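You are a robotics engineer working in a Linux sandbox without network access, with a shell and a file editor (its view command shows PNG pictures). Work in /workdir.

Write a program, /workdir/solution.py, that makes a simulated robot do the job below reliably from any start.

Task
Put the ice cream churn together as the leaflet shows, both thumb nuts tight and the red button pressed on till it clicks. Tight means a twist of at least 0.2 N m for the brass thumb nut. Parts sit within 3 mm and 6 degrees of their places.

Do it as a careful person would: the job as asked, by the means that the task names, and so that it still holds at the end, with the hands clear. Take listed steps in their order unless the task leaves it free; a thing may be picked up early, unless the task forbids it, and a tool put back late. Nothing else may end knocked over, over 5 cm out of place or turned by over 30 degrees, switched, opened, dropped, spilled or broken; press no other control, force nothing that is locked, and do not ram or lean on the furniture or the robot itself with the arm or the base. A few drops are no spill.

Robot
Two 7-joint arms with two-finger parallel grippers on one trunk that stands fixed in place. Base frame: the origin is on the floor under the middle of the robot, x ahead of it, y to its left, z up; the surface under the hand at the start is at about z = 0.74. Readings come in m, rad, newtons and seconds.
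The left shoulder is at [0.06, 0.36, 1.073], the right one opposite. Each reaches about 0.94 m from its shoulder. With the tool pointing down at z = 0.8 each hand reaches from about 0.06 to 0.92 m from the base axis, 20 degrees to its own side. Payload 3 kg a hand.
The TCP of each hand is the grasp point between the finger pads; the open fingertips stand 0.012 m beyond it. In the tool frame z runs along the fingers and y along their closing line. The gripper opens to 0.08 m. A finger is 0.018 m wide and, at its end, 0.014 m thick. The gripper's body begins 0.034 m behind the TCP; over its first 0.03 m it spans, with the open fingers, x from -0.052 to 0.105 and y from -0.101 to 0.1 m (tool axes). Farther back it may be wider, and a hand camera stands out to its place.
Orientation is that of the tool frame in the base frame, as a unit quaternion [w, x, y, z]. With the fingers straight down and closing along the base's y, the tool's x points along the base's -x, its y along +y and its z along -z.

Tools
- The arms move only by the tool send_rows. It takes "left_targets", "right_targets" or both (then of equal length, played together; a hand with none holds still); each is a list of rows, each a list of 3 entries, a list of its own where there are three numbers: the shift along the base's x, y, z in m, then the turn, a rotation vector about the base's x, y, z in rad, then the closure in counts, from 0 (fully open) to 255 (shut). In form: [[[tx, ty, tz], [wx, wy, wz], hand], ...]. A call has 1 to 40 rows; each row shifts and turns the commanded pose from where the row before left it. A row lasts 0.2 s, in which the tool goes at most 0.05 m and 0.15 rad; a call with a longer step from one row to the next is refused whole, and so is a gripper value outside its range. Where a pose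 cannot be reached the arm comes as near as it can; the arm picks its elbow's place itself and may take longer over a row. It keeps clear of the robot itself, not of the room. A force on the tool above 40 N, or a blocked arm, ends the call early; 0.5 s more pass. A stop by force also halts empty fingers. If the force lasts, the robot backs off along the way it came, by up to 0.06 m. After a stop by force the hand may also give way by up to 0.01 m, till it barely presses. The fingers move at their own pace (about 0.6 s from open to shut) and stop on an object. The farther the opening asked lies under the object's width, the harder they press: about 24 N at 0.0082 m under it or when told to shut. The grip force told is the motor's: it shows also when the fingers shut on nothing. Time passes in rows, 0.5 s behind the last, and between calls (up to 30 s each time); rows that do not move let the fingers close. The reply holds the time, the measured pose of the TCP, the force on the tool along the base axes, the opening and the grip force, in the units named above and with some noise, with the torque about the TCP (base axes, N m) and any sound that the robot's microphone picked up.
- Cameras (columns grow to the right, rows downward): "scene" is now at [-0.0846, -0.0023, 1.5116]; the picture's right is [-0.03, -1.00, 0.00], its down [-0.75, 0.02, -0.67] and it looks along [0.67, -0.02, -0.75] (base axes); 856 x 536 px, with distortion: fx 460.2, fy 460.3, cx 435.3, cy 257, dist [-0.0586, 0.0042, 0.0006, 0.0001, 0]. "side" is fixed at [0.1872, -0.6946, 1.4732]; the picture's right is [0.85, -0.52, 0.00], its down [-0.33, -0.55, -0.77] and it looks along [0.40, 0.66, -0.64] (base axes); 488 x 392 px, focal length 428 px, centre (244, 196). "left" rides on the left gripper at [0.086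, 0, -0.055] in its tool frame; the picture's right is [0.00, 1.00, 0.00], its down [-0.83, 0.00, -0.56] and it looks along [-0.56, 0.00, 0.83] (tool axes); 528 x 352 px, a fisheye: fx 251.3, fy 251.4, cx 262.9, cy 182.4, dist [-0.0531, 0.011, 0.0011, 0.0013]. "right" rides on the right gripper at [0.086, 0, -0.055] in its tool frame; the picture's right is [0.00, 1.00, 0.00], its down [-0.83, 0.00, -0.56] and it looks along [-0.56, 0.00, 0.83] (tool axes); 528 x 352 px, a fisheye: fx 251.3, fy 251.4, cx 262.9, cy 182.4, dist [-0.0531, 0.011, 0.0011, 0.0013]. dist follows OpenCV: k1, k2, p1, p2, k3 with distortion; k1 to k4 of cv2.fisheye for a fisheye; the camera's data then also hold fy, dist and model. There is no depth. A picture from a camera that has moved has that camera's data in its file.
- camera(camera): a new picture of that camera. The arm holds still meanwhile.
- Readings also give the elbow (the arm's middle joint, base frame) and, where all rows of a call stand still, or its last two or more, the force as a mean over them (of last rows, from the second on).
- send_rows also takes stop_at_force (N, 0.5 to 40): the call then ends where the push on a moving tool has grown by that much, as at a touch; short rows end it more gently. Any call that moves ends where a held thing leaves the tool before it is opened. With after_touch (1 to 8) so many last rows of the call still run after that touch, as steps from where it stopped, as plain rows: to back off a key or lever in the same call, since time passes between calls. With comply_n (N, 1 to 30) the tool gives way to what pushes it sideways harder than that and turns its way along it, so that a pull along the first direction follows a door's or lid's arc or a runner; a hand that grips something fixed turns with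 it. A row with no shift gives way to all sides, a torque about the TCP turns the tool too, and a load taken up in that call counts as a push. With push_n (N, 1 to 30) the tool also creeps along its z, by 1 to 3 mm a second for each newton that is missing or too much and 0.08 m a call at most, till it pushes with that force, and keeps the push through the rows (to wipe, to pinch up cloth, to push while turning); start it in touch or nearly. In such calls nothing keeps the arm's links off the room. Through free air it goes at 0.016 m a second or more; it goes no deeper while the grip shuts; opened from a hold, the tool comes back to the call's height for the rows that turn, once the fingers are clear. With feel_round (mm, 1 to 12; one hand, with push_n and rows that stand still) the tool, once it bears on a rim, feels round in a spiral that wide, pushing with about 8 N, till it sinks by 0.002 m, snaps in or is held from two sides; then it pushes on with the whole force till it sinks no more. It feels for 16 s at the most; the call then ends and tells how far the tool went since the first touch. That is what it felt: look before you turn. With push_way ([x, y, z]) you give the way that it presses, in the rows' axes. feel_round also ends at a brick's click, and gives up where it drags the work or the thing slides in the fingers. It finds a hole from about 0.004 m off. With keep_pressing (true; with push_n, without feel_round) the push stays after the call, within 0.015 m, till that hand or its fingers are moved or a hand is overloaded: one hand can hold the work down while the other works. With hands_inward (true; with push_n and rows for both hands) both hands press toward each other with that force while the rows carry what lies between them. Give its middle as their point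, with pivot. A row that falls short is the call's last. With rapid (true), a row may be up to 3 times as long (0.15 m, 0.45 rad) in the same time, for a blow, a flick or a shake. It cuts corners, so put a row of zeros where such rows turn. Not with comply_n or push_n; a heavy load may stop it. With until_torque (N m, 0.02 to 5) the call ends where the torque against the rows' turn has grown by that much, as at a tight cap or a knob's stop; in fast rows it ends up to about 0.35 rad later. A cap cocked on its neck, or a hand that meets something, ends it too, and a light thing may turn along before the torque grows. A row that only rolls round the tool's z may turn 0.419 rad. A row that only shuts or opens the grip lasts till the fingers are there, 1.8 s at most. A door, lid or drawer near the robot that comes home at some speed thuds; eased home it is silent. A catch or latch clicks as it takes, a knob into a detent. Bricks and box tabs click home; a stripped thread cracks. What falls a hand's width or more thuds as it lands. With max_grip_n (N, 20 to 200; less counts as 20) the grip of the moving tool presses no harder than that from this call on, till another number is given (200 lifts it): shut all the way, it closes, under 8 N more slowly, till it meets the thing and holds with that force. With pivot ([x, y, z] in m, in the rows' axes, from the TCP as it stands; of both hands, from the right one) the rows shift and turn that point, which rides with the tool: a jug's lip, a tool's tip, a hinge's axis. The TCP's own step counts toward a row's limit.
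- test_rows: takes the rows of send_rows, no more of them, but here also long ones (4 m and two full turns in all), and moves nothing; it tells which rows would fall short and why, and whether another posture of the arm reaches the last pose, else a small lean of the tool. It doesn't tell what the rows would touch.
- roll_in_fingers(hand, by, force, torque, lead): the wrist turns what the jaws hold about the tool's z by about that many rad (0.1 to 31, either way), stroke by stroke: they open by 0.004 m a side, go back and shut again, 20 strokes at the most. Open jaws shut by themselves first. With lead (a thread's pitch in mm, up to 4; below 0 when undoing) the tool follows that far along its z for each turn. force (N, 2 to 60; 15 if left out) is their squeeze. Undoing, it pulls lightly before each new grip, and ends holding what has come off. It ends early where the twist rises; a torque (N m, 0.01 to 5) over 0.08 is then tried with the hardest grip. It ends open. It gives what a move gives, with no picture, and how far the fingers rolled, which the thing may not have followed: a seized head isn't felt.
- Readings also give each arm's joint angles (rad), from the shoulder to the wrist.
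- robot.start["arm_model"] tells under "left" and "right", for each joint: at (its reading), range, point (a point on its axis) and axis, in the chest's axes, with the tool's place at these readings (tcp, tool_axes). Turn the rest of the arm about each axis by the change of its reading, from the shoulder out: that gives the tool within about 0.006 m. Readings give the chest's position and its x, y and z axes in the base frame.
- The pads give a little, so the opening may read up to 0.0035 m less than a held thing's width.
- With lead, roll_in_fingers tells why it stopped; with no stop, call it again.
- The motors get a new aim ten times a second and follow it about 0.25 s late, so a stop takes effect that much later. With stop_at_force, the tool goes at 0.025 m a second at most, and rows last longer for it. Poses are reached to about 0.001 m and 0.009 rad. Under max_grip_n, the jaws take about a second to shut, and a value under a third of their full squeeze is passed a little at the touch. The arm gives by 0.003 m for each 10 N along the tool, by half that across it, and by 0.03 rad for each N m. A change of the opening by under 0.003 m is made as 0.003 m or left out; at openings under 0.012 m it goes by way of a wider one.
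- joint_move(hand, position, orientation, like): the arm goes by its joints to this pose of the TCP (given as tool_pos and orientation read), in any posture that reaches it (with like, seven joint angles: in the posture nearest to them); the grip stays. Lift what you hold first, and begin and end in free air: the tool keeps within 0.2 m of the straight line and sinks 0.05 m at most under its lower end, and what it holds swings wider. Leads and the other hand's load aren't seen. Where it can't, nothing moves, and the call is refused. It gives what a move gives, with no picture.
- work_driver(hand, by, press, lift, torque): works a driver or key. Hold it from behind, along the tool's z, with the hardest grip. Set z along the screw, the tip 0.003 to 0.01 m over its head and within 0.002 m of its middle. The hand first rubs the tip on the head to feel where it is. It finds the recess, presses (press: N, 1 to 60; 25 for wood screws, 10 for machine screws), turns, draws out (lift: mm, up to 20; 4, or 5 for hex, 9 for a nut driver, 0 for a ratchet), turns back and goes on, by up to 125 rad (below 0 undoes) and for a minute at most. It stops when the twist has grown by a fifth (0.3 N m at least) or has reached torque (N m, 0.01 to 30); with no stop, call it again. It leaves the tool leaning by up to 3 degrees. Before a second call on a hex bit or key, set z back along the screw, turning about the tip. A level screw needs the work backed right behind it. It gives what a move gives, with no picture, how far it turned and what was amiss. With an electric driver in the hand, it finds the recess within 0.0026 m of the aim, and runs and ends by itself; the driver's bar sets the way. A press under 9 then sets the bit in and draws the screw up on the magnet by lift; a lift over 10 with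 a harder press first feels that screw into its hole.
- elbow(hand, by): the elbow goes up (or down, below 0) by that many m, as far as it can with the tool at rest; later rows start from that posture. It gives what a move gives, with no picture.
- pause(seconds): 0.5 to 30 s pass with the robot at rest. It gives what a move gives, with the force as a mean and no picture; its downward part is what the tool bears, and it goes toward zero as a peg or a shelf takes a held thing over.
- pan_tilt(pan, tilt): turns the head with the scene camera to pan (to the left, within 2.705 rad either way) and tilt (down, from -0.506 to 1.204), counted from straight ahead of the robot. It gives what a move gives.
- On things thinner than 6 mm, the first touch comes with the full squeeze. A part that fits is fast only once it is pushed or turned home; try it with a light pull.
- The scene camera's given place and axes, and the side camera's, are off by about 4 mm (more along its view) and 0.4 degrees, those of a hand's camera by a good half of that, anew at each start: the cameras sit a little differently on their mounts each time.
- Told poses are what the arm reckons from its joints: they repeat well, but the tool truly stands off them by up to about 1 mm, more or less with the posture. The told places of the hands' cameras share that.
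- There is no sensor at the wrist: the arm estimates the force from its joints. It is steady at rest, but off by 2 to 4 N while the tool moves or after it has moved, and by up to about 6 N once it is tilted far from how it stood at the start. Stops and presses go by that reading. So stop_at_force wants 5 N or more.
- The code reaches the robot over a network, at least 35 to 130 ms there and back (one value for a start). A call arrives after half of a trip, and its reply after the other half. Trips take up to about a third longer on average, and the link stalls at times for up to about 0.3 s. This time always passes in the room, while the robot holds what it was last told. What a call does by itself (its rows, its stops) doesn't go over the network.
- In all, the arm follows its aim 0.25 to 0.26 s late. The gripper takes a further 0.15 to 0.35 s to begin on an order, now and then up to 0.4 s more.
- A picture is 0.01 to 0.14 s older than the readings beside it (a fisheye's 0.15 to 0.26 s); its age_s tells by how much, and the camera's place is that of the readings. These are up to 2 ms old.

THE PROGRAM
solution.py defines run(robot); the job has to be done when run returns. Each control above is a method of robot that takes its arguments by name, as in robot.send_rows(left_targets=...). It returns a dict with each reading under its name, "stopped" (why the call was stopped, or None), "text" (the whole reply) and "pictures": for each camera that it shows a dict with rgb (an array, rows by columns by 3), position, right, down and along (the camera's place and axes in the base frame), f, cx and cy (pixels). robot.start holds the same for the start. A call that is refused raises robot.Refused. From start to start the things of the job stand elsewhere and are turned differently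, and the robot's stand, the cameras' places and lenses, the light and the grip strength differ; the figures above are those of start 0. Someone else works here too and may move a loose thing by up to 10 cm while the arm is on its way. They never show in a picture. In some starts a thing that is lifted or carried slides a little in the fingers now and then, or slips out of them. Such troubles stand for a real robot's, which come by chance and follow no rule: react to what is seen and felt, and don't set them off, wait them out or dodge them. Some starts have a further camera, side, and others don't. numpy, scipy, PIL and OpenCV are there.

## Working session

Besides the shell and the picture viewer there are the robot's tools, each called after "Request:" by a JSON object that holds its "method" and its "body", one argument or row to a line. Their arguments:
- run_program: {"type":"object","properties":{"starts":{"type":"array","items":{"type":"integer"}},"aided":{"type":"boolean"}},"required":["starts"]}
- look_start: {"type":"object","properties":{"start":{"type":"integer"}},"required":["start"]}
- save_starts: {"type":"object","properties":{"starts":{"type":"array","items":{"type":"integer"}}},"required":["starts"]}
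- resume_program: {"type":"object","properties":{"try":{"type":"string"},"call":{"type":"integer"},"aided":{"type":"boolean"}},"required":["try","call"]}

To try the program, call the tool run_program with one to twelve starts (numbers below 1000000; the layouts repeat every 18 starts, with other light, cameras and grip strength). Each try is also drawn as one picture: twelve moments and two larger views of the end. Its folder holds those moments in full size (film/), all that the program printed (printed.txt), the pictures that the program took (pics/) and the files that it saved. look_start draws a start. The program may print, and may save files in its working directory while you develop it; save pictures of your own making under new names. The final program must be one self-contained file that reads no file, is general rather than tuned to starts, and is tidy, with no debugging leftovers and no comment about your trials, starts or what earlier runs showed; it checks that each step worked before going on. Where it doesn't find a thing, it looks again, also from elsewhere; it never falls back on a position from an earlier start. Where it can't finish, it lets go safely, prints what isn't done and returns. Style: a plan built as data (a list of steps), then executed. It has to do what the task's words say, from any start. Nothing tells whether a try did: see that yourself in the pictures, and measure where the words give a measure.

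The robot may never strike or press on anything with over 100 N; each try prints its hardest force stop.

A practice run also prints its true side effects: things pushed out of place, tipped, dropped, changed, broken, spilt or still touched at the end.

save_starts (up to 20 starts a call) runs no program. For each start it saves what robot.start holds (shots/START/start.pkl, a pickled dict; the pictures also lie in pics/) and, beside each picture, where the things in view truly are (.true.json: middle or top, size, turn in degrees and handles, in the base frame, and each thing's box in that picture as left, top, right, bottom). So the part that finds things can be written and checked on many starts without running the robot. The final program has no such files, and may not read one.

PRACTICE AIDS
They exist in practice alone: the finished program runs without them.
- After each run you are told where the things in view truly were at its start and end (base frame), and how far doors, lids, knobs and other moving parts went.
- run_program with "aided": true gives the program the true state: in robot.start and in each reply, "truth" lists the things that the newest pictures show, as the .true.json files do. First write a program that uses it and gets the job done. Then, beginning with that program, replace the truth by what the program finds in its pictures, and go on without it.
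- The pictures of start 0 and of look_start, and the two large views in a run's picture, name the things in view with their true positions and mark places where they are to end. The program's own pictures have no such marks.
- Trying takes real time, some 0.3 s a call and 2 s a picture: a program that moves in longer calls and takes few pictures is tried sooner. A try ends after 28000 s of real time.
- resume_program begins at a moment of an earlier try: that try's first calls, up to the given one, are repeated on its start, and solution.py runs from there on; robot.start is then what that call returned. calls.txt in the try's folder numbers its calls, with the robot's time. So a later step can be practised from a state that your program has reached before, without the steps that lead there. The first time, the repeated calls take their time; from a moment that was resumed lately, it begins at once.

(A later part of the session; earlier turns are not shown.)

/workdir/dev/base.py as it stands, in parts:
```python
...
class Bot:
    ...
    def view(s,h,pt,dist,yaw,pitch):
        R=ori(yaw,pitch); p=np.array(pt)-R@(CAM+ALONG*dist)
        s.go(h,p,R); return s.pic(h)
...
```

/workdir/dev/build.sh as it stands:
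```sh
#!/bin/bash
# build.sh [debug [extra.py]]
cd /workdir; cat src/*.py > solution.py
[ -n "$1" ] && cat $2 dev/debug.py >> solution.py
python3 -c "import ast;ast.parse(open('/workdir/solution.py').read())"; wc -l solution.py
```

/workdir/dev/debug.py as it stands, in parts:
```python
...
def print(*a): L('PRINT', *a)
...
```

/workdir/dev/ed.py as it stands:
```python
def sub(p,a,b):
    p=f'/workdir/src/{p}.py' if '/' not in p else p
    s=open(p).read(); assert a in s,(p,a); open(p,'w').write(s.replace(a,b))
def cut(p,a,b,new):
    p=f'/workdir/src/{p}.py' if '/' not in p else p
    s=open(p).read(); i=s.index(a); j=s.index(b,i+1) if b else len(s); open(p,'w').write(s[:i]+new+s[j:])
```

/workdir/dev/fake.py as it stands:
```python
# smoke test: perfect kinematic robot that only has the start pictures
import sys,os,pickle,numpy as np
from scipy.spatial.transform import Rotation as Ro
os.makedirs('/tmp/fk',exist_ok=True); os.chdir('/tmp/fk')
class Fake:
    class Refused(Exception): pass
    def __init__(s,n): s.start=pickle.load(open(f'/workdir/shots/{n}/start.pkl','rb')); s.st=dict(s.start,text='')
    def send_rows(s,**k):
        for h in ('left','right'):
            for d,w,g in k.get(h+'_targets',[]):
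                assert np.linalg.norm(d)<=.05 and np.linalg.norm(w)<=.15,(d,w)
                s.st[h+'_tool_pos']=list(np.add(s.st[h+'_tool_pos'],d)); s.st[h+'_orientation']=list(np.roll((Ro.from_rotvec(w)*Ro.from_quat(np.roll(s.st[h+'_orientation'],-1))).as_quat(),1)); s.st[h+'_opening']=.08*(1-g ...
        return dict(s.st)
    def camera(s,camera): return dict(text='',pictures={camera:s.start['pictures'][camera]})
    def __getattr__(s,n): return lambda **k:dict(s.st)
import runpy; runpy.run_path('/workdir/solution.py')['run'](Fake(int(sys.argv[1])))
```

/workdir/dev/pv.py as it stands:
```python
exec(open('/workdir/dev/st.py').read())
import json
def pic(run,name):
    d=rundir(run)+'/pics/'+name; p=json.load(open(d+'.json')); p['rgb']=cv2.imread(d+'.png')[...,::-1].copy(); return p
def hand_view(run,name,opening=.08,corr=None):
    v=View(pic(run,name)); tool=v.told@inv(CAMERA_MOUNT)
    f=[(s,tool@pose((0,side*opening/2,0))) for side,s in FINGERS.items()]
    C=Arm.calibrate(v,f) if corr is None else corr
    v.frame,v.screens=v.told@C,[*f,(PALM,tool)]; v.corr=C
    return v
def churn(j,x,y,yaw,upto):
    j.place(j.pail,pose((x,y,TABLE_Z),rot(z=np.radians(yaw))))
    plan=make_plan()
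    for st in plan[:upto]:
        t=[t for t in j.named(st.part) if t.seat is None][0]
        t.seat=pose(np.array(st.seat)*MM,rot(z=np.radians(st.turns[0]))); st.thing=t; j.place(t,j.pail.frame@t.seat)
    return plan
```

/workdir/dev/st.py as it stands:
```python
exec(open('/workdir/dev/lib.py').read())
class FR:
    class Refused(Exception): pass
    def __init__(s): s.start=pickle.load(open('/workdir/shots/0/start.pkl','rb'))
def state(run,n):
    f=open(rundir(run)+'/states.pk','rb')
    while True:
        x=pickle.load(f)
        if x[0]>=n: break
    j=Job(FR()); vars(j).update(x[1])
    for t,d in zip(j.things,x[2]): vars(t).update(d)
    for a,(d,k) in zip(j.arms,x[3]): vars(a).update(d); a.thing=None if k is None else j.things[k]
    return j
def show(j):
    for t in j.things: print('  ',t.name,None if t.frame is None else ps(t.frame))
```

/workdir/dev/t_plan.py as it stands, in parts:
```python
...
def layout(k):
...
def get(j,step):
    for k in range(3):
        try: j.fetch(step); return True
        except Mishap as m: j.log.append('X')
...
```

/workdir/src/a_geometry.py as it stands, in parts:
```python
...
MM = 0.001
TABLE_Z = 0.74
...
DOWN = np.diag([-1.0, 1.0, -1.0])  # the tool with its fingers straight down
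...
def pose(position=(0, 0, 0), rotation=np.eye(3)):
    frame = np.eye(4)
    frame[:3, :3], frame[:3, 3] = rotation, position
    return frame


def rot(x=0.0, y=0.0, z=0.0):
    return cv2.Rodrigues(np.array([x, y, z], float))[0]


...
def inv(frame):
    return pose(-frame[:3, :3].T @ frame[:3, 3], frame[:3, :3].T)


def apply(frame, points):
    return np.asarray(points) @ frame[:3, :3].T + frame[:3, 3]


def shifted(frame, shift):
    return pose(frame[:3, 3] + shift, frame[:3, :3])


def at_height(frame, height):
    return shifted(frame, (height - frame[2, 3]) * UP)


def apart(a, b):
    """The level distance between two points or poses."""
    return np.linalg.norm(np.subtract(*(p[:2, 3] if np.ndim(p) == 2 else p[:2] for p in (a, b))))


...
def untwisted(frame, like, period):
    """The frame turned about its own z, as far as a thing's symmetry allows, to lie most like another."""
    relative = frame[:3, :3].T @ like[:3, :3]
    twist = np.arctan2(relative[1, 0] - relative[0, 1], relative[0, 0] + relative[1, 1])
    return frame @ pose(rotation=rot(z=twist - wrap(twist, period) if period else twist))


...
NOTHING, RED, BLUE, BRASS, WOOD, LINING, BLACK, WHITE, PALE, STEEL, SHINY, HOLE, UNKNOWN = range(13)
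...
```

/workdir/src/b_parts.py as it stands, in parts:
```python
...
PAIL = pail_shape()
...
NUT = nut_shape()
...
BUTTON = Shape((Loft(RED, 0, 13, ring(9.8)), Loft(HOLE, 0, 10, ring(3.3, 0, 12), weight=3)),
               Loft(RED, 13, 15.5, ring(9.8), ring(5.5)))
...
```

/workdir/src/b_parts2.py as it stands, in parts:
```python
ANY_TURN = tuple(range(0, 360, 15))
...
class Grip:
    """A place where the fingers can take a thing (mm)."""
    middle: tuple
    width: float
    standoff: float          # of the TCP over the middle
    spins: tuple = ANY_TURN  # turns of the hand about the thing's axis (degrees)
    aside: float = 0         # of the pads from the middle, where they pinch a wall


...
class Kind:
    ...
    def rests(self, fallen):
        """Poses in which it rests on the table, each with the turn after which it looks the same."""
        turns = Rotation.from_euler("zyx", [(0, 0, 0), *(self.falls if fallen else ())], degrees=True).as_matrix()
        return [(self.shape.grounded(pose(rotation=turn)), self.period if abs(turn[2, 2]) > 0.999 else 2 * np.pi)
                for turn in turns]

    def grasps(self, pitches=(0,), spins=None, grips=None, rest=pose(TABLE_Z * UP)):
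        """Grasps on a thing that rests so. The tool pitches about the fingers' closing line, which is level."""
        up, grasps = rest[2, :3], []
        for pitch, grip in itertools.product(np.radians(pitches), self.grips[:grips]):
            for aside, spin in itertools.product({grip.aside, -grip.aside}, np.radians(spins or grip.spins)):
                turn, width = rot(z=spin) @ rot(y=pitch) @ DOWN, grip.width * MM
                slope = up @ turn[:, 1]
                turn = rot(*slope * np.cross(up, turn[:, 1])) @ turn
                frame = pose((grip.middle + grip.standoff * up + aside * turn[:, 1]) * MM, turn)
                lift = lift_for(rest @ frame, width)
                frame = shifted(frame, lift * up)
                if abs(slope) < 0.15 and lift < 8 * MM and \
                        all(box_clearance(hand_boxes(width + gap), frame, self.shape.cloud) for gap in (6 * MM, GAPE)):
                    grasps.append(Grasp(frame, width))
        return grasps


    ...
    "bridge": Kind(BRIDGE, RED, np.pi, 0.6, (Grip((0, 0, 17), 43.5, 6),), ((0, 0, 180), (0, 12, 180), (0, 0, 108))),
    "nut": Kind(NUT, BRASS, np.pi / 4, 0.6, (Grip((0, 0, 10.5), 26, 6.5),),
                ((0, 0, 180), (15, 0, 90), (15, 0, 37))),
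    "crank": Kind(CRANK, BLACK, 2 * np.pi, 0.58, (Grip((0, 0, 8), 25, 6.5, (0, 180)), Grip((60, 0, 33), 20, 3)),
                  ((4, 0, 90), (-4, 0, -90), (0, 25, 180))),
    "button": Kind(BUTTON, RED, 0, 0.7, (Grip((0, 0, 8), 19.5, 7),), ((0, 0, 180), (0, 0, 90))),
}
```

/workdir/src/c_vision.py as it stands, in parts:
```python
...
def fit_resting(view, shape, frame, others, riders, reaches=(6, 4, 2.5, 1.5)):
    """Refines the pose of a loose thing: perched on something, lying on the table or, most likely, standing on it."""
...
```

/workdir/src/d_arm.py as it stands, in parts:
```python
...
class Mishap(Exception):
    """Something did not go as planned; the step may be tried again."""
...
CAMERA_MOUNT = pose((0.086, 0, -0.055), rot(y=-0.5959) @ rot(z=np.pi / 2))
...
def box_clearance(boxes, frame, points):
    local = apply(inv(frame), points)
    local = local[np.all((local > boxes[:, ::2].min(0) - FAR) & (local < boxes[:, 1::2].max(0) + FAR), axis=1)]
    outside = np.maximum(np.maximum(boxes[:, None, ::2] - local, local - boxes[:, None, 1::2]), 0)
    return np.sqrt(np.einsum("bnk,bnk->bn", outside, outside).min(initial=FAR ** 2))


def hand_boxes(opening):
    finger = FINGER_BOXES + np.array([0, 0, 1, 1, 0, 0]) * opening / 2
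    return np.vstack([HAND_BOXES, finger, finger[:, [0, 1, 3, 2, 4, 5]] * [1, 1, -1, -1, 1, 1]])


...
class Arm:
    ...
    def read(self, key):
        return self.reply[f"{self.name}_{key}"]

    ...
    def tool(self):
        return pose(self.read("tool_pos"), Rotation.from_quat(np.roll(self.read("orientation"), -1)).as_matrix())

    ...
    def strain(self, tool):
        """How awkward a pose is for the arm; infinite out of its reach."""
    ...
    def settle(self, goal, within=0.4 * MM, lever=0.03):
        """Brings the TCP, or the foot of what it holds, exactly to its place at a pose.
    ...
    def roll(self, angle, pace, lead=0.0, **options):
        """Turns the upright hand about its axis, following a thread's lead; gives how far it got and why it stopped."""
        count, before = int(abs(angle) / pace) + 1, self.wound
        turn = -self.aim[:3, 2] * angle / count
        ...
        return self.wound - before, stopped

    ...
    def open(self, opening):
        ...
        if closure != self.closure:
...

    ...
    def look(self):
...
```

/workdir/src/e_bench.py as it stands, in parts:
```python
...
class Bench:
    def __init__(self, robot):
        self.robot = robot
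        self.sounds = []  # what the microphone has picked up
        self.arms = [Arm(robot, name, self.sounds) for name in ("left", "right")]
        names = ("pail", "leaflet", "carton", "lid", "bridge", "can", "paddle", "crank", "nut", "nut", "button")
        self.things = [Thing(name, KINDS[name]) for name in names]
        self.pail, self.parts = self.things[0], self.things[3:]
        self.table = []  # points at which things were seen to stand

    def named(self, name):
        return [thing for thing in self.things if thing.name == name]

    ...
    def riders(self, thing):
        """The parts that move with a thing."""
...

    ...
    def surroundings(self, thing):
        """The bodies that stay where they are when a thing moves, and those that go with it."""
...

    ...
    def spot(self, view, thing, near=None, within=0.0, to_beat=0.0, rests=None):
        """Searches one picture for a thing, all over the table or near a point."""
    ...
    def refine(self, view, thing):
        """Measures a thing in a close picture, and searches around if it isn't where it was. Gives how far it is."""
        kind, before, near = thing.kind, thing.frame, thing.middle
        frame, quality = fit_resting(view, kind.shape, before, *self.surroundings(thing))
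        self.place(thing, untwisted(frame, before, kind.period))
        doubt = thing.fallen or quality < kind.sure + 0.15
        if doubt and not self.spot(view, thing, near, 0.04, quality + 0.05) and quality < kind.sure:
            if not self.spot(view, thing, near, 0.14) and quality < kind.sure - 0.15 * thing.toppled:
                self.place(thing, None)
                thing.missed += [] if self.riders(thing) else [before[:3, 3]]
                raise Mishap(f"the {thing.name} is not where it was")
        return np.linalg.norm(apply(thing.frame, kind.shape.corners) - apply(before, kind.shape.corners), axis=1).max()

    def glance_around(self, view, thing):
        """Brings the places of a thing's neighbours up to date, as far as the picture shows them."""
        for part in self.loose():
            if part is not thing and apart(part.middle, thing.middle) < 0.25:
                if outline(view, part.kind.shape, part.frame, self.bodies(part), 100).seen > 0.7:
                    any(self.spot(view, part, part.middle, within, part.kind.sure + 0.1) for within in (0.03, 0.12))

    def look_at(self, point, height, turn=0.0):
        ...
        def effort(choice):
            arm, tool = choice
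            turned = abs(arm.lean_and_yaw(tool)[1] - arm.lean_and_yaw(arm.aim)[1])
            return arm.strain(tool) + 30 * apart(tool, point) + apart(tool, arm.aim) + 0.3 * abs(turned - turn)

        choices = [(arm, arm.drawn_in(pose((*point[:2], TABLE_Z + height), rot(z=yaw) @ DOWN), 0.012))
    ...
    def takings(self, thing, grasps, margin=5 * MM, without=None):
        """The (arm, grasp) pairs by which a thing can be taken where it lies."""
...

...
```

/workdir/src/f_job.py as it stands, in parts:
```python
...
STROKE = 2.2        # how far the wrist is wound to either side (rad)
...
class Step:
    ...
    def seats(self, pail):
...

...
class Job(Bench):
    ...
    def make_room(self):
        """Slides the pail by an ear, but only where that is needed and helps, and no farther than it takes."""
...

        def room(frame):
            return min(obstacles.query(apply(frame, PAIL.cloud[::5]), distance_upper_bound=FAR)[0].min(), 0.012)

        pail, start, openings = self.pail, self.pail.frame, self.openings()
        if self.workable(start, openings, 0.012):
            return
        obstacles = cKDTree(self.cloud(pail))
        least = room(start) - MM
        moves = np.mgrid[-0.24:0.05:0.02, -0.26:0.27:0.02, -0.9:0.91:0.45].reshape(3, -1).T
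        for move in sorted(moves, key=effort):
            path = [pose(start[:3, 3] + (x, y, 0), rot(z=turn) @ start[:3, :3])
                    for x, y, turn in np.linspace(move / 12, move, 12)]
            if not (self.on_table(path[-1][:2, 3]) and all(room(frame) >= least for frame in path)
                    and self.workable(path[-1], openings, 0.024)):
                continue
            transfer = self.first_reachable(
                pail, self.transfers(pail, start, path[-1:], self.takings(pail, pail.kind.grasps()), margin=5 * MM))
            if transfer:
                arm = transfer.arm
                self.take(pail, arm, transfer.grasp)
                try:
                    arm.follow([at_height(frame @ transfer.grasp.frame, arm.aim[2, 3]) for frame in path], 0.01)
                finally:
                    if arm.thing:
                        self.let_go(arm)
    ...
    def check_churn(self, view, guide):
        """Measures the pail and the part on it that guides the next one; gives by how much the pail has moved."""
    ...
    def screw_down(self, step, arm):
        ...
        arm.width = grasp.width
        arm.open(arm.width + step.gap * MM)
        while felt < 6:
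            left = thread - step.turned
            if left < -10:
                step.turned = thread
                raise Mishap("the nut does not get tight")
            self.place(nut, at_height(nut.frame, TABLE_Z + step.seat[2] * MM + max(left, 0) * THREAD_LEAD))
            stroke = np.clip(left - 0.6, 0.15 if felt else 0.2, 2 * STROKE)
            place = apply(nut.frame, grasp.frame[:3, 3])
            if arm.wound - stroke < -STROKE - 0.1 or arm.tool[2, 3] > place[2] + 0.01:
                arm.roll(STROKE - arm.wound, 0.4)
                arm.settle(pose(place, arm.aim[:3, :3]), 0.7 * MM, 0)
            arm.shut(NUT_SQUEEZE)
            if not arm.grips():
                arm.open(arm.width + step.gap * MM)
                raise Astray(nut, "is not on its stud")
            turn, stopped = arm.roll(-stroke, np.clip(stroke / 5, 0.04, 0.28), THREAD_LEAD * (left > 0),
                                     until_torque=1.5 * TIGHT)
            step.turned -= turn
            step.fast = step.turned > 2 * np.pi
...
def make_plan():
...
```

View /workdir/view/a.png

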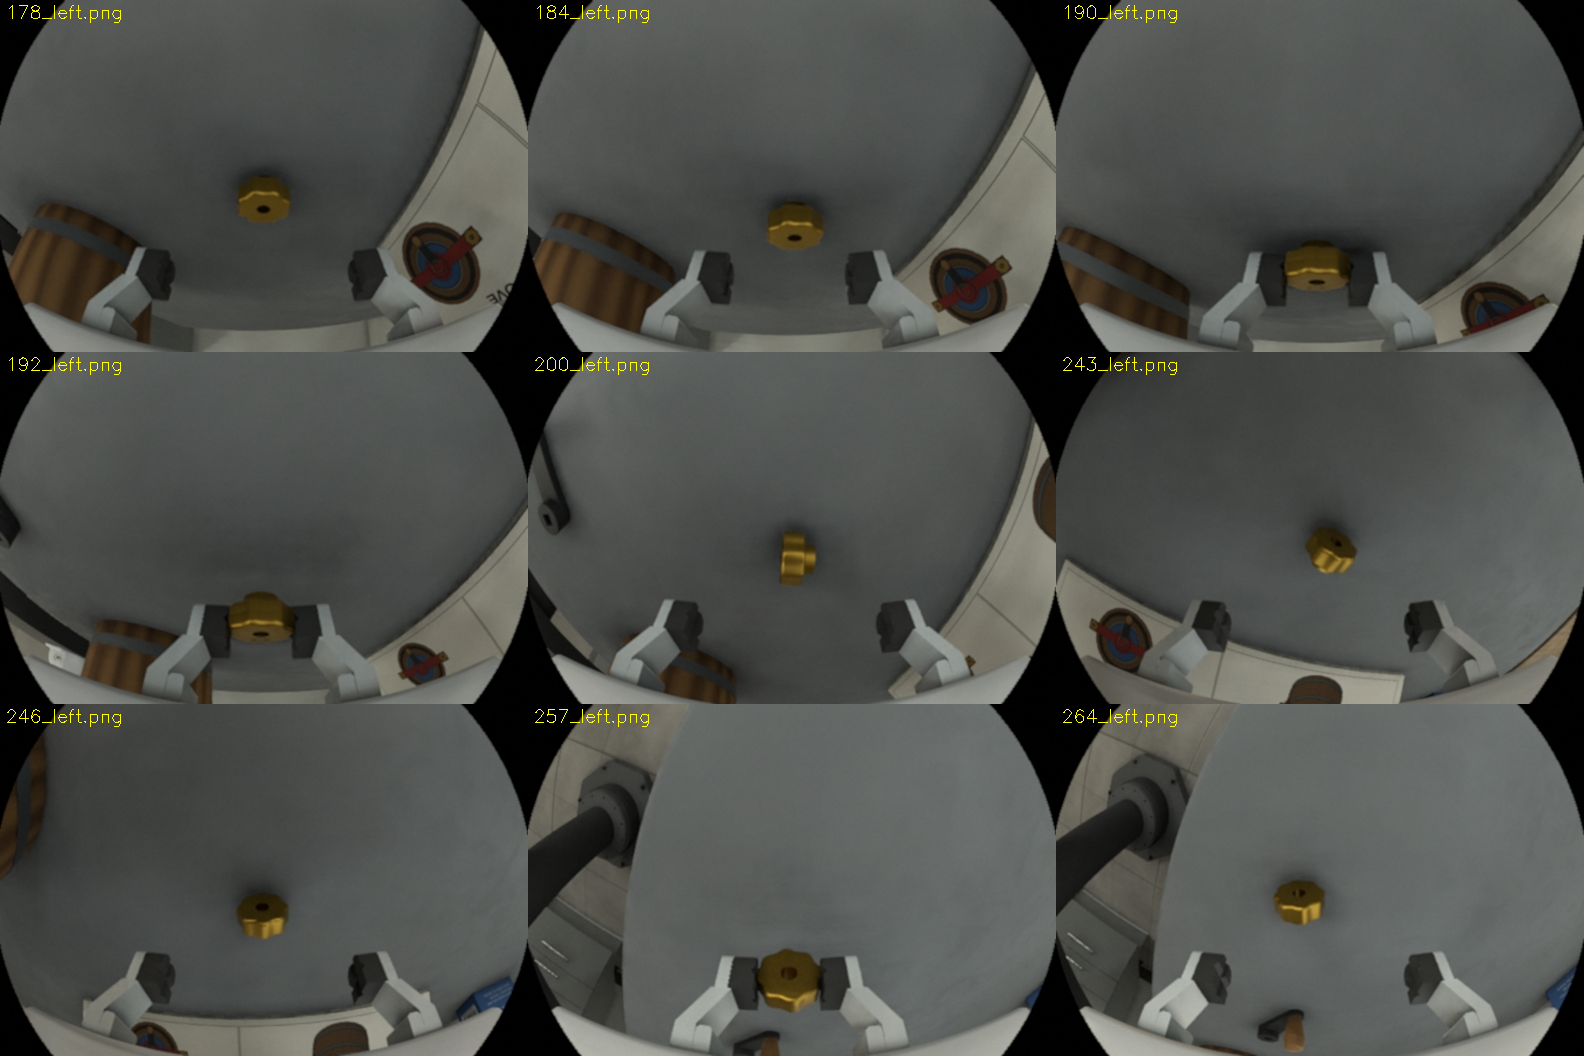

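```bash
cd /workdir && cat dev/t_plan.py; cat dev/ed.py; cat dev/x_fall.py; cat dev/tw.py; nproc
```

```text
# t_plan.py up|fall k0 k1: planning only, on the 18 layouts
exec(open('/workdir/dev/st.py').read())
import time,re
print0=print
def layout(k):
    d=sorted(glob.glob(f'/workdir/runs/018_start{k}')+glob.glob(f'/workdir/runs/020_start{k}'))[-1]
    n=next(int(l.split()[0][1:]) for l in open(d+'/log.txt') if 'inspect>look_at>look' in l)
    j=state(os.path.basename(d),n)
    for t in j.things: t.last=t.frame
    j.log=[]
    def take(th,arm,g): j.log.append(th.name[:2]+arm.name[0].upper()+('%.0f'%np.degrees(np.linalg.norm(arm.lean_and_yaw(th.frame@g.frame)[0]))).lstrip('0')); j.cur=th; j.g=g; arm.aim=th.frame@g.frame
    def set_down(arm,goal):
        th=j.cur; t=tilt_of(goal)
        if t<.5: goal=upright(goal)
        else: goal=pose(goal[:3,3],rot(*(np.pi/2-t)*unit(np.cross(UP,goal[:3,2]))*(abs(t-np.pi/2)<.4))@goal[:3,:3])
        j.place(th,th.kind.shape.grounded(goal))
    j.take,j.set_down,j.inspect=take,set_down,lambda t:None
    j.first_reachable=lambda th,T:T[0] if T else None
    for a in j.arms: a.follow=lambda P,s:(j.log.append('slide%.0f'%(1e3*apart(P[-1]@inv(j.g.frame),j.pail.frame))),j.place(j.pail,P[-1]@inv(j.g.frame)))
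    return j
def get(j,step):
    for k in range(3):
        try: j.fetch(step); return True
        except Mishap as m: j.log.append('X')
if __name__=='__main__':
  for k in range(int(sys.argv[2]),int(sys.argv[3])):
    j=layout(k); t0=time.process_time(); j.make_room(); rng=np.random.default_rng(k)
    for step in make_plan():
        if sys.argv[1]=='fall' and step.part not in('lid','bridge'):
            th=next(t for t in j.named(step.part) if t.seat is None); R=th.kind.rests(True)[1:3]; r=R[rng.integers(len(R))][0]
            mid=th.middle; th.frame=pose(mid*(1,1,0),rot(z=rng.uniform(0,7)))@shifted(r,-apply(r,th.kind.shape.centre)*(1,1,0)); th.fallen=True
        ok=get(j,step); th=j.cur if ok else next(t for t in j.named(step.part) if t.seat is None)
        th.seat=inv(j.pail.frame)@at_height(step.seats(j.pail.frame)[0],TABLE_Z+step.seat[2]*MM); j.place(th,j.pail.frame@th.seat); j.log.append('|' if ok else 'FAIL|')
    print(k,' '.join(j.log).replace(' |','|'),'%.0fs'%(time.process_time()-t0),flush=True)
def sub(p,a,b):
    p=f'/workdir/src/{p}.py' if '/' not in p else p
    s=open(p).read(); assert a in s,(p,a); open(p,'w').write(s.replace(a,b))
def cut(p,a,b,new):
    p=f'/workdir/src/{p}.py' if '/' not in p else p
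    s=open(p).read(); i=s.index(a); j=s.index(b,i+1) if b else len(s); open(p,'w').write(s[:i]+new+s[j:])

def topple(j, th, wanted, rng):
    shape = th.kind.shape
    G = th.handles()
    for places in itertools.islice(j.free_places(th, th.middle), 0, 40, 4):
        found = []
        for grasp, angle in itertools.product(G, np.radians((-75, 75))):
            tip = pose(shape.centre, rot(*angle * grasp.frame[:3, 1])) @ pose(-shape.centre)
            lift = lift_for(shape.grounded(th.frame @ tip) @ grasp.frame, grasp.width)
            if th.name == 'crank' and abs(grasp.frame[0, 1]) < .95: continue
            if abs(tilt_of(th.frame @ tip) - wanted) < 0.33 and lift < 12 * MM:
                found += j.transfers(th, th.frame, [shifted(shape.grounded(p @ tip), lift * UP) for p in places], itertools.product(j.arms, [grasp]))
        found = sorted(found, key=lambda t: t.cost + rng.uniform(0, 1.5))
        if j.move(th, found): return True
    return False

_whole = run
def run(robot):
    import pickle
    if not any(np.allclose(pickle.load(open(f'/workdir/shots/{n}/start.pkl', 'rb'))['pictures']['scene']['position'], robot.start['pictures']['scene']['position'], atol=2e-4) for n in (3, 5, 6, 10, 11)): return _whole(robot)
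    Job.named = lambda j, n: Bench.named(j, n)[:1]
    j, plan = Job(robot), make_plan()
    j.get_ready()
    rng = np.random.default_rng(int(robot.start['left_tool_pos'][0] * 1e4))
    steps = {s.part: s for s in plan}
    for name in ('button', 'crank', 'nut'):
        step = steps[name]; th = j.named(name)[0]
        try:
            for wanted in (np.pi / 2, np.pi)[:1 + (name in ('nut', 'button'))]:
                for k in range(3):
                    try:
                        if not topple(j, th, wanted, rng): print('prelude no way')
                        th.fallen = True; j.inspect(th)
                        break
                    except Mishap as m:
                        print('prelude', m); j.recover(step, m); j.find([th])
            last = Astray(th, 'was let fall')
            for k in range(7):
                try:
                    j.recover(step, last)
                    if k == 0: print('FOUND', name, None if th.frame is None else _ps(th.frame))
                    arm, _ = j.fetch(step); print('OK', name); j.put_back(arm); break
                except (Mishap, robot.Refused) as m:
                    print(m); last = m
        except (Mishap, robot.Refused) as m:
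            print('GAVE UP', m)
    j.withdraw()
# tw.py NNN : nut turn relative to the pail (truth) against twist readings; * = stroke stopped by torque
import sys,glob,re
for d in sorted(glob.glob(f'/workdir/runs/{sys.argv[1]}_*'),key=lambda d:int(d.split('start')[1])):
    pail=None;nut=None;rows=[];tool=None;g=0;stop=''
    for l in list(open(d+'/log.txt'))+['PRINT SEATED']:
        m=re.search(r' t=\S+ \(([-\d.]+),([-\d.]+),([-\d.]+)\).* g=([\d.]+)',l)
        if m: tool=[float(m[1]),float(m[2])]; g=float(m[4]) if float(m[4])>10 else g
        if 'until_torque' in l: m=re.search(r'stopped in row (\d+)',l); stop='*'+m[1] if m else ''
        m=re.search(r'TRUE (bridge|nut) \((-?\d+),(-?\d+)\) z (\d+)\S+ yaw (\S+)',l)
        if m and m[1]=='bridge': pail=float(m[5])
        if m and m[1]=='nut' and tool and abs(int(m[2])-tool[0])+abs(int(m[3])-tool[1])<25: nut=float(m[5])
        if l.startswith('PRINT TWIST') and nut is not None: rows.append((float(l.split()[2]),float(l.split()[3]),nut-pail,pail,stop))
        if l.startswith('PRINT SEATED') and rows:
            w=lambda a:(a+180)%360-180
            k=[i for i,r in enumerate(rows) if abs(w(r[2]-rows[-1][2]))<36 and r[0]<2][0]
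            print(d.split('start')[1],'g%d'%g,'left',rows[k][0],' '.join('%d%s'%(w(r[2]-rows[-1][2]),r[4] or ':%d'%(r[1]*100)) for r in rows[k:k+24]),'| pail',w(rows[-1][3]-rows[k][3])); rows=[]
2
```

```bash
cd /workdir && python3 dev/tw.py 027 2>&1 | cut -c1-220; python3 dev/tw.py 025 2>&1 | cut -c1-220
```

```text
24 g24 left -0.0 26:4 23*3 15:14 9*4 1:15 1*3 0*3 0*2 0*3 | pail -4.0
24 g25 left 0.0 31:1 22:10 15:12 9*4 3*4 1*3 1*3 0*3 | pail -2.0
25 g27 left 0.0 25:4 14:11 10*3 4:18 2*3 1*3 1*3 0*3 0*3 | pail -5.0
25 g27 left 0.1 32:5 20:9 9:19 5:24 5*3 5:6 4:20 0:19 0*3 1*3 0:24 0:14 0:23 | pail -10.0
26 g25 left 0.0 29:7 18:8 6:26 4*3 2*2 1*3 0:27 0*3 | pail -11.0
26 g25 left 0.0 27:3 16:9 4:31 3*3 1:18 1:8 1:20 0*3 0*2 0*3 | pail -4.0
27 g25 left -0.0 27:2 16:6 7*6 1:24 1*3 1*3 0:21 0*3 | pail -2.0
27 g25 left 0.0 35:-1 24:7 16:9 13:9 10*3 3:28 2*3 2:19 1:17 1:12 1*4 1*2 0*3 | pail -3.0
29 g29 left 0.0 32:4 20:14 9:22 4*3 2*4 2*2 0:24 0*3 | pail -12.0
29 g29 left 0.0 33:2 22:10 13:16 12:4 4:28 1*3 1*3 0*3 0*3 0*3 | pail -7.0
33 g20 left 0.0 27:4 16:6 10:12 10:-1 5*6 2:16 1:10 1:2 1:21 1:14 1*4 1:5 0:20 0:-2 0*3 0*3 0*3 | pail 0.0
33 g21 left -0.0 29:1 25:1 14:10 9*4 3:22 1:18 1:7 1:1 1*4 1:15 1:13 1:-1 1*4 0:11 0*3 0*3 | pail -1.0
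43 g24 left 0.0 29:3 18:7 12*4 8:13 7:4 7:11 4*4 1:24 1*3 1:17 0:0 0*4 0*3 | pail -2.0
43 g23 left 0.0 27:0 15:6 6:20 5:11 5:0 5*3 3*3 1*3 -1*3 0*3 | pail -2.0
18 g23 left -0.0 28:4 17:12 11:15 8*6 7*3 2:23 -1*3 0*3 0*2 | pail -4.0
18 g23 left -0.0 26:3 22*4 13:10 13*3 13:8 11*3 5*4 4*3 0*3 | pail 0.0
19 g30 left 0.1 35:-2 27:4 18:8 10*4 6*3 2*3 0*3 0*3 | pail -1.0
19 g30 left 0.0 28:3 20:6 10:20 8:4 8*5 3:24 0*3 0*3 0*3 0*2 | pail -6.0
21 g30 left -0.0 27:1 19*5 10:9 7*3 4*3 2*3 1*2 0*3 | pail -1.0
21 g30 left 0.0 31:3 19:7 15*3 7:24 2*3 0*3 -1*3 0*3 | pail -4.0
22 g27 left 0.0 28:3 17:17 8*6 5*3 3*3 2*3 0*3 0:22 | pail -2.0
22 g25 left -0.0 28:2 17:8 12*3 4:20 3*2 3:15 2:10 2:15 1*3 1*3 0*3 0*2 | pail -2.0
23 g27 left 0.0 28:18 19*6 11:14 10*3 5*4 4*3 2*3 0:28 | pail -4.0
23 g28 left 0.0 29:1 17:13 13*3 5:19 3*2 1*4 0:27 0:13 0:0 0*3 0*3 | pail -3.0
25 g27 left 0.0 28:7 17:13 15:1 7:21 5*3 4*3 4*3 3*3 0:38 | pail -5.0
28 g24 left -0.0 32:4 27:5 17:9 7:22 4*3 2*3 2*3 1:18 1:12 1:-3 0:17 0*3 1:12 1:-6 0:20 0*3 | pail -4.0
28 g24 left 0.0 31:3 19:6 12*5 6*4 4*3 1:28 1*3 1:11 1:-3 0*4 | pail -2.0
30 g26 left 0.0 31:2 20:11 9:19 7*3 5*3 4*3 4:15 4:9 4*4 2*3 0:33 | pail -5.0
30 g28 left -0.0 29:2 17:6 6:19 4*3 4*4 4:1 3*4 1*3 1*3 0*3 | pail -1.0
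31 g25 left 0.0 26:5 15:11 8*4 6:14 6:2 3*4 1*3 1*3 0*3 0*3 | pail -5.0
31 g25 left -0.0 34:1 22:6 18:10 8:18 3*5 3:2 3*3 2*3 0:30 0:18 0:4 -1:22 0*3 | pail -5.0
32 g25 left -0.0 31:4 21:6 10:16 9*3 3:17 1*3 0*2 0*3 0*3 0*2 | pail -6.0
32 g26 left 0.0 25*6 17:10 8*4 2:34 2*3 1*3 0:14 0*3 | pail -2.0
34 g25 left 0.0 28:7 21:9 11:14 8*3 4:36 3*3 0:42 0*3 0*3 | pail -11.0
34 g24 left -0.0 29:5 17:6 10:12 10*6 3:20 1*3 1*3 1*2 0*3 | pail -5.0
35 g27 left 0.0 28:2 17:13 14*6 9*4 6*3 4*4 1*3 0*3 | pail -1.0
35 g26 left 0.0 26:6 15:11 7*5 2:21 2*3 2:15 2:13 1*3 0*3 0*3 | pail -3.0
```

```bash
cd /workdir && cat > /tmp/t1.py <<'E'
exec(open('/workdir/dev/pv.py').read())
import time
R='028_start107'
rng=np.random.default_rng(0)
for first,name in (('103_right','349_right'),('008_left','355_left')):
    v=hand_view(R,name,corr=hand_view(R,first).corr)
    for d in [(-1,-9,7)]+list(rng.normal(0,(7,7,5),(9,3))):
        j=Job(FR()); churn(j,.525+d[0]*MM,.132+d[1]*MM,-7+d[2],5); out=[]
        for re in ((6,4,2.5,1.5),(40,24,14,8,4,2),(64,40,24,14,8,4,2)):
            t=time.process_time(); F,q=fit_resting(v,PAIL,j.pail.frame,*j.surroundings(j.pail),re); out.append('%.2f %4.1fmm %.1fs'%(q,apart(F,np.array([.525,.132]))/MM,time.process_time()-t))
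        print(np.round(d),out)
E
python3 /tmp/t1.py
```

```text
[-1 -9  7] ['0.23  6.0mm 0.2s', '0.89  0.5mm 0.4s', '0.90  0.5mm 0.5s']
[ 1. -1.  3.] ['0.85  0.5mm 0.2s', '0.90  0.5mm 0.4s', '0.90  0.5mm 0.5s']
[ 1. -4.  2.] ['0.84  0.5mm 0.2s', '0.90  0.5mm 0.4s', '0.90  0.5mm 0.5s']
[ 9.  7. -4.] ['0.23  7.6mm 0.2s', '0.90  0.5mm 0.4s', '0.90  0.5mm 0.5s']
[-9. -4.  0.] ['0.20  5.3mm 0.2s', '0.89  0.5mm 0.4s', '0.90  0.5mm 0.5s']
[-16.  -2.  -6.] ['0.14 14.2mm 0.2s', '0.90  0.5mm 0.4s', '0.90  0.5mm 0.6s']
[-5. -4. -2.] ['0.62  0.5mm 0.2s', '0.90  0.5mm 0.4s', '0.90  0.5mm 0.6s']
[ 3.  7. -1.] ['0.13  8.7mm 0.2s', '0.90  0.5mm 0.4s', '0.90  0.5mm 0.6s']
[10. -5.  2.] ['0.27  7.4mm 0.2s', '0.90  0.5mm 0.4s', '0.90  0.5mm 0.6s']
[ 6.  1. -4.] ['0.36  3.5mm 0.2s', '0.90  0.5mm 0.4s', '0.90  0.5mm 0.6s']
[-1 -9  7] ['0.16  8.4mm 0.2s', '0.89  0.9mm 0.4s', '0.89  0.9mm 0.5s']
[-6. -3.  1.] ['0.77  0.8mm 0.2s', '0.89  0.9mm 0.4s', '0.89  0.9mm 0.6s']
[-7. -1. -1.] ['0.20  3.5mm 0.2s', '0.89  0.9mm 0.4s', '0.89  0.9mm 0.6s']
[4. 2. 2.] ['0.84  0.8mm 0.3s', '0.89  0.9mm 0.5s', '0.89  0.9mm 0.6s']
[-5. -1.  4.] ['0.79  0.8mm 0.3s', '0.89  0.9mm 0.5s', '0.88  0.9mm 0.6s']
[10. -9.  8.] ['0.17  9.2mm 0.3s', '0.89  0.9mm 0.5s', '0.89  0.9mm 0.6s']
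[9. 5. 1.] ['0.14 10.7mm 0.2s', '0.88  0.9mm 0.5s', '0.88  0.9mm 0.6s']
[-2. 10. 10.] ['0.10 10.8mm 0.2s', '0.88  0.9mm 0.5s', '0.89  0.9mm 0.6s']
[13.  9.  2.] ['0.09 15.0mm 0.3s', '0.88  0.9mm 0.5s', '0.88  0.9mm 0.6s']
[-8. -0.  3.] ['0.27  2.9mm 0.3s', '0.89  0.9mm 0.4s', '0.89  0.9mm 0.5s']
```

```bash
cd /workdir && python3 - <<'E'
exec(open('dev/ed.py').read())
sub('b_parts2','''    spins: tuple = ANY_TURN  # turns of the hand about the thing's axis (degrees)
    aside: float = 0         # of the pads from the middle, where they pinch a wall
''','''    spins: tuple = ANY_TURN  # turns of the hand about the axis (degrees)
    aside: float = 0         # of the pads from the middle, where they pinch a wall
    axis: str = "z"          # of the thing
''')
sub('b_parts2','turn, width = rot(z=spin) @ rot(y=pitch) @ DOWN, grip.width * MM','turn, width = rot(**{grip.axis: spin}) @ rot(y=pitch) @ DOWN, grip.width * MM')
sub('b_parts2','''    "nut": Kind(NUT, BRASS, np.pi / 4, 0.6, (Grip((0, 0, 10.5), 26, 6.5),),
''','''    "nut": Kind(NUT, BRASS, np.pi / 4, 0.6,
                (Grip((0, 0, 10.5), 26, 6.5), Grip((0, 0, 7.6), 15.2, 2, (90, 270), axis="x")),
''')
sub('b_parts2','''    "button": Kind(BUTTON, RED, 0, 0.7, (Grip((0, 0, 8), 19.5, 7),), ((0, 0, 180), (0, 0, 90))),
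''','''    "button": Kind(BUTTON, RED, 0, 0.7, (Grip((0, 0, 8), 19.5, 7), Grip((0, 0, 7.8), 15.5, 5, (90, 270), axis="x")),
                   ((0, 0, 180), (0, 0, 90))),
''')
sub('e_bench','''        self.table = []  # points at which things were seen to stand
''','''        self.table = []  # points at which things were seen to stand
        self.blind = []  # points from which a camera has missed a thing
''')
cut('e_bench','        kind, before, near = thing.kind, thing.frame, thing.middle\n','        return np.linalg.norm(apply(thing.frame, kind.shape.corners)','''        kind, before, near = thing.kind, thing.frame, thing.middle
        fits = [fit_resting(view, kind.shape, before, *self.surroundings(thing))]
        if thing is self.pail and fits[0][1] < kind.sure + 0.2:
            fits.append(fit_resting(view, kind.shape, before, *self.surroundings(thing), (48, 27, 15, 8, 4, 2.5, 1.5)))
        frame, quality = max(fits, key=lambda result: result[1])
        self.place(thing, untwisted(frame, before, kind.period))
        doubt = thing.fallen or quality < kind.sure + 0.15
        if doubt and not self.spot(view, thing, near, 0.04, quality + 0.05) and quality < kind.sure:
            if not self.spot(view, thing, near, 0.14) and quality < kind.sure - 0.15 * thing.toppled:
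                self.place(thing, before)
                if kind.falls and not thing.fallen:
                    thing.fallen = True
                    return self.refine(view, thing)
                self.place(thing, None)
                self.blind.append(view.eye)
                thing.missed += [] if self.riders(thing) else [before[:3, 3]]
                raise Mishap(f"the {thing.name} is not where it was")
''')
sub('e_bench','''            return arm.strain(tool) + 30 * apart(tool, point) + apart(tool, arm.aim) + 0.3 * abs(turned - turn)
''','''            blind = sum(apart(tool @ CAMERA_MOUNT, eye) < 0.07 for eye in self.blind)
            return arm.strain(tool) + 30 * apart(tool, point) + apart(tool, arm.aim) + 0.3 * abs(turned - turn) + blind
''')
sub('f_job','''            stroke = np.clip(left - 0.6, 0.15 if felt else 0.2, 2 * STROKE)
            place = apply(nut.frame, grasp.frame[:3, 3])
            if arm.wound - stroke < -STROKE - 0.1 or arm.tool[2, 3] > place[2] + 0.01:
                arm.roll(STROKE - arm.wound, 0.4)
                arm.settle(''','''            if left < 0:  # a tight nut drags the pail along
                self.check_churn(arm.look(), self.pail)
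            stroke = np.clip(left - 0.6, 0.15 if felt else 0.2, 2 * STROKE)
            place = apply(nut.frame, grasp.frame[:3, 3])
            rewind = arm.wound - stroke < -STROKE - 0.1 or arm.tool[2, 3] > place[2] + 0.01
            if rewind:
                arm.roll(STROKE - arm.wound, 0.4)
            if rewind or apart(arm.tool, place) > 2 * MM:
                arm.settle(''')
E
cat > /tmp/t2.py <<'E'
import sys; __name__='x'
exec(open('/workdir/dev/t_plan.py').read())
for yaw in range(int(sys.argv[1]),180,30):
    j=layout(16); j.make_room(); t0=time.process_time()
    plan=make_plan()
    far=max(j.named('nut'),key=lambda t:t.frame[0,3])
    for step in plan[:5]:
        th=next(t for t in j.named(step.part) if t.seat is None and t is not far)
        th.seat=inv(j.pail.frame)@at_height(step.seats(j.pail.frame)[0],TABLE_Z+step.seat[2]*MM); j.place(th,j.pail.frame@th.seat)
    th=far; r=th.kind.rests(True)[2][0]
    th.frame=pose((.881,.103,0),rot(z=np.radians(yaw)))@shifted(r,-apply(r,th.kind.shape.centre)*(1,1,0)); th.fallen=True
    ok=get(j,plan[5]); print(yaw,ok,' '.join(j.log),'%.0fs'%(time.process_time()-t0),flush=True)
show(j)
E
(timeout 550 python3 /tmp/t2.py 0 > /tmp/o0 2>&1 & timeout 550 python3 /tmp/t2.py 15 > /tmp/o1 2>&1; wait); cat /tmp/o0; head -6 /tmp/o1
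```

```text
0 True paL slide209 paL slide63 X nuL30 nuL30 nuL nuR 12s
30 None paL slide209 X X X 6s
60 True paL slide209 nuL30 nuL30 nuL nuR 3s
90 True paL slide209 paL slide63 X nuL30 nuL30 nuL nuR 10s
120 None paL slide209 X X X 6s
150 True paL slide209 nuL30 nuL30 nuL nuR 3s
   pail (678.1,-47.5,0.0) yaw 141.5 tilt 0.0
   leaflet (1099.5,114.5,0.0) yaw 3.1 tilt 0.0
   carton (1140.8,617.8,0.0) yaw -15.5 tilt 0.0
   lid (678.1,-47.5,93.5) yaw 141.5 tilt 0.0
   bridge (678.1,-47.5,126.0) yaw 141.5 tilt 0.0
   can (678.1,-47.5,12.0) yaw 141.5 tilt 0.0
   paddle (678.1,-47.5,16.0) yaw 141.5 tilt 0.0
   crank (555.2,116.7,0.0) yaw -34.0 tilt 0.0
   nut (604.6,11.0,134.0) yaw 141.5 tilt 0.0
   nut (600.0,175.0,0.0) yaw -15.5 tilt 0.0
   button (639.5,-182.1,0.0) yaw -0.2 tilt 0.0
15 None paL slide209 X X X 91s
45 None paL slide209 X X X 6s
75 True paL slide209 paL slide20 X nuL30 nuL30 nuL nuR 6s
105 None paL slide209 X X X 52s
135 None paL slide209 X X X 5s
165 True paL slide209 paL slide20 X nuL30 nuL30 nuL nuR 6s
```

```bash
cd /workdir && python3 - <<'E'
exec(open('dev/ed.py').read())
sub('f_job','''        least = room(start) - MM
''','''        least = room(start) - MM
        grasps = [grasp for grasp in pail.kind.grasps()
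                  if all(box_clearance(hand_boxes(grasp.gape), inv(part.seat) @ grasp.frame, part.kind.shape.cloud)
                         for part in self.riders(pail))]
''')
sub('f_job','self.takings(pail, pail.kind.grasps()), margin','self.takings(pail, grasps), margin')
E
dev/build.sh debug && awk 'length>120{print FILENAME": "FNR}' src/*.py; timeout 60 python3 -u dev/fake.py 2; grep -c "" /tmp/fk/log.txt; grep -A12 Traceback /tmp/fk/log.txt; grep PRINT /tmp/fk/log.txt | head -3; (timeout 400 python3 dev/t_plan.py up 0 9 > /tmp/o0 2>&1 & timeout 400 python3 dev/t_plan.py up 9 18 > /tmp/o1 2>&1; wait); cat /tmp/o0 /tmp/o1; timeout 60 python3 /tmp/t2.py 165 | head -1
```

```text
1765 solution.py
178
PRINT can: the can did not come between the fingers
PRINT can: the can did not come between the fingers
PRINT can: the can did not come between the fingers
0 caL| paL| liL| brR| nuR15 nuL| nuR| crR| buR15 buL| 8s
1 caL| paL| liL| brR| nuR| nuR| crL crL| buR30 buL| 5s
2 caL| paL| liL| brR| nuL| nuR| crR| buR| 5s
3 paL slide63 caL| paL| liL| brR| nuL15 nuL| nuR| crL crL| buR| 13s
4 caL| paL| liL| brR brL| nuL| nuL| crR crL| buR buL| 9s
5 paR slide20 caL| paL paR| liR| brR| nuL| nuR| crR crR| buR| 8s
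6 caL| paL| liL| brR| nuL| nuR| crL| buR| 4s
7 paR slide63 caL| paL| liL| brR15 brR| nuL| nuL| crR crR| buR| 12s
8 caL| paL| liL| brR brL| nuL| nuR| crR crL| buL| 13s
9 caL| paL| liL| brR| nuR| nuR| crR| buR| 5s
10 caL| paL| liL| brR brL| nuR nuL| nuR| crL| buL| 8s
11 caL| paL| liL| brR| nuL15 nuL| nuR| crR| buR| 7s
12 paL slide40 caL| paL30 paL| liL| brR| nuL| nuR| crR crR| buR15 buR| 10s
13 paR slide72 caR| paL| liL| brR| nuR nuL| nuR| crR crR| buR| 13s
14 caL| paL| liL| brR15 brR| nuR nuL| nuR| crL| buR15 buR| 9s
15 caL| paL| liL| brR| nuR nuL| nuR| crL| buR| 10s
16 paL slide209 caL| paL| liL15 liL| brL brL| nuL| nuL30 nuR| crL| buR| 28s
17 caL| paL| liL| brR| nuL15 nuR| nuR| crL| buR| 6s
165 True paL slide209 paL slide20 X nuL30 nuL30 nuL nuR 6sException ignored on flushing sys.stdout:
BrokenPipeError: [Errno 32] Broken pipe
```

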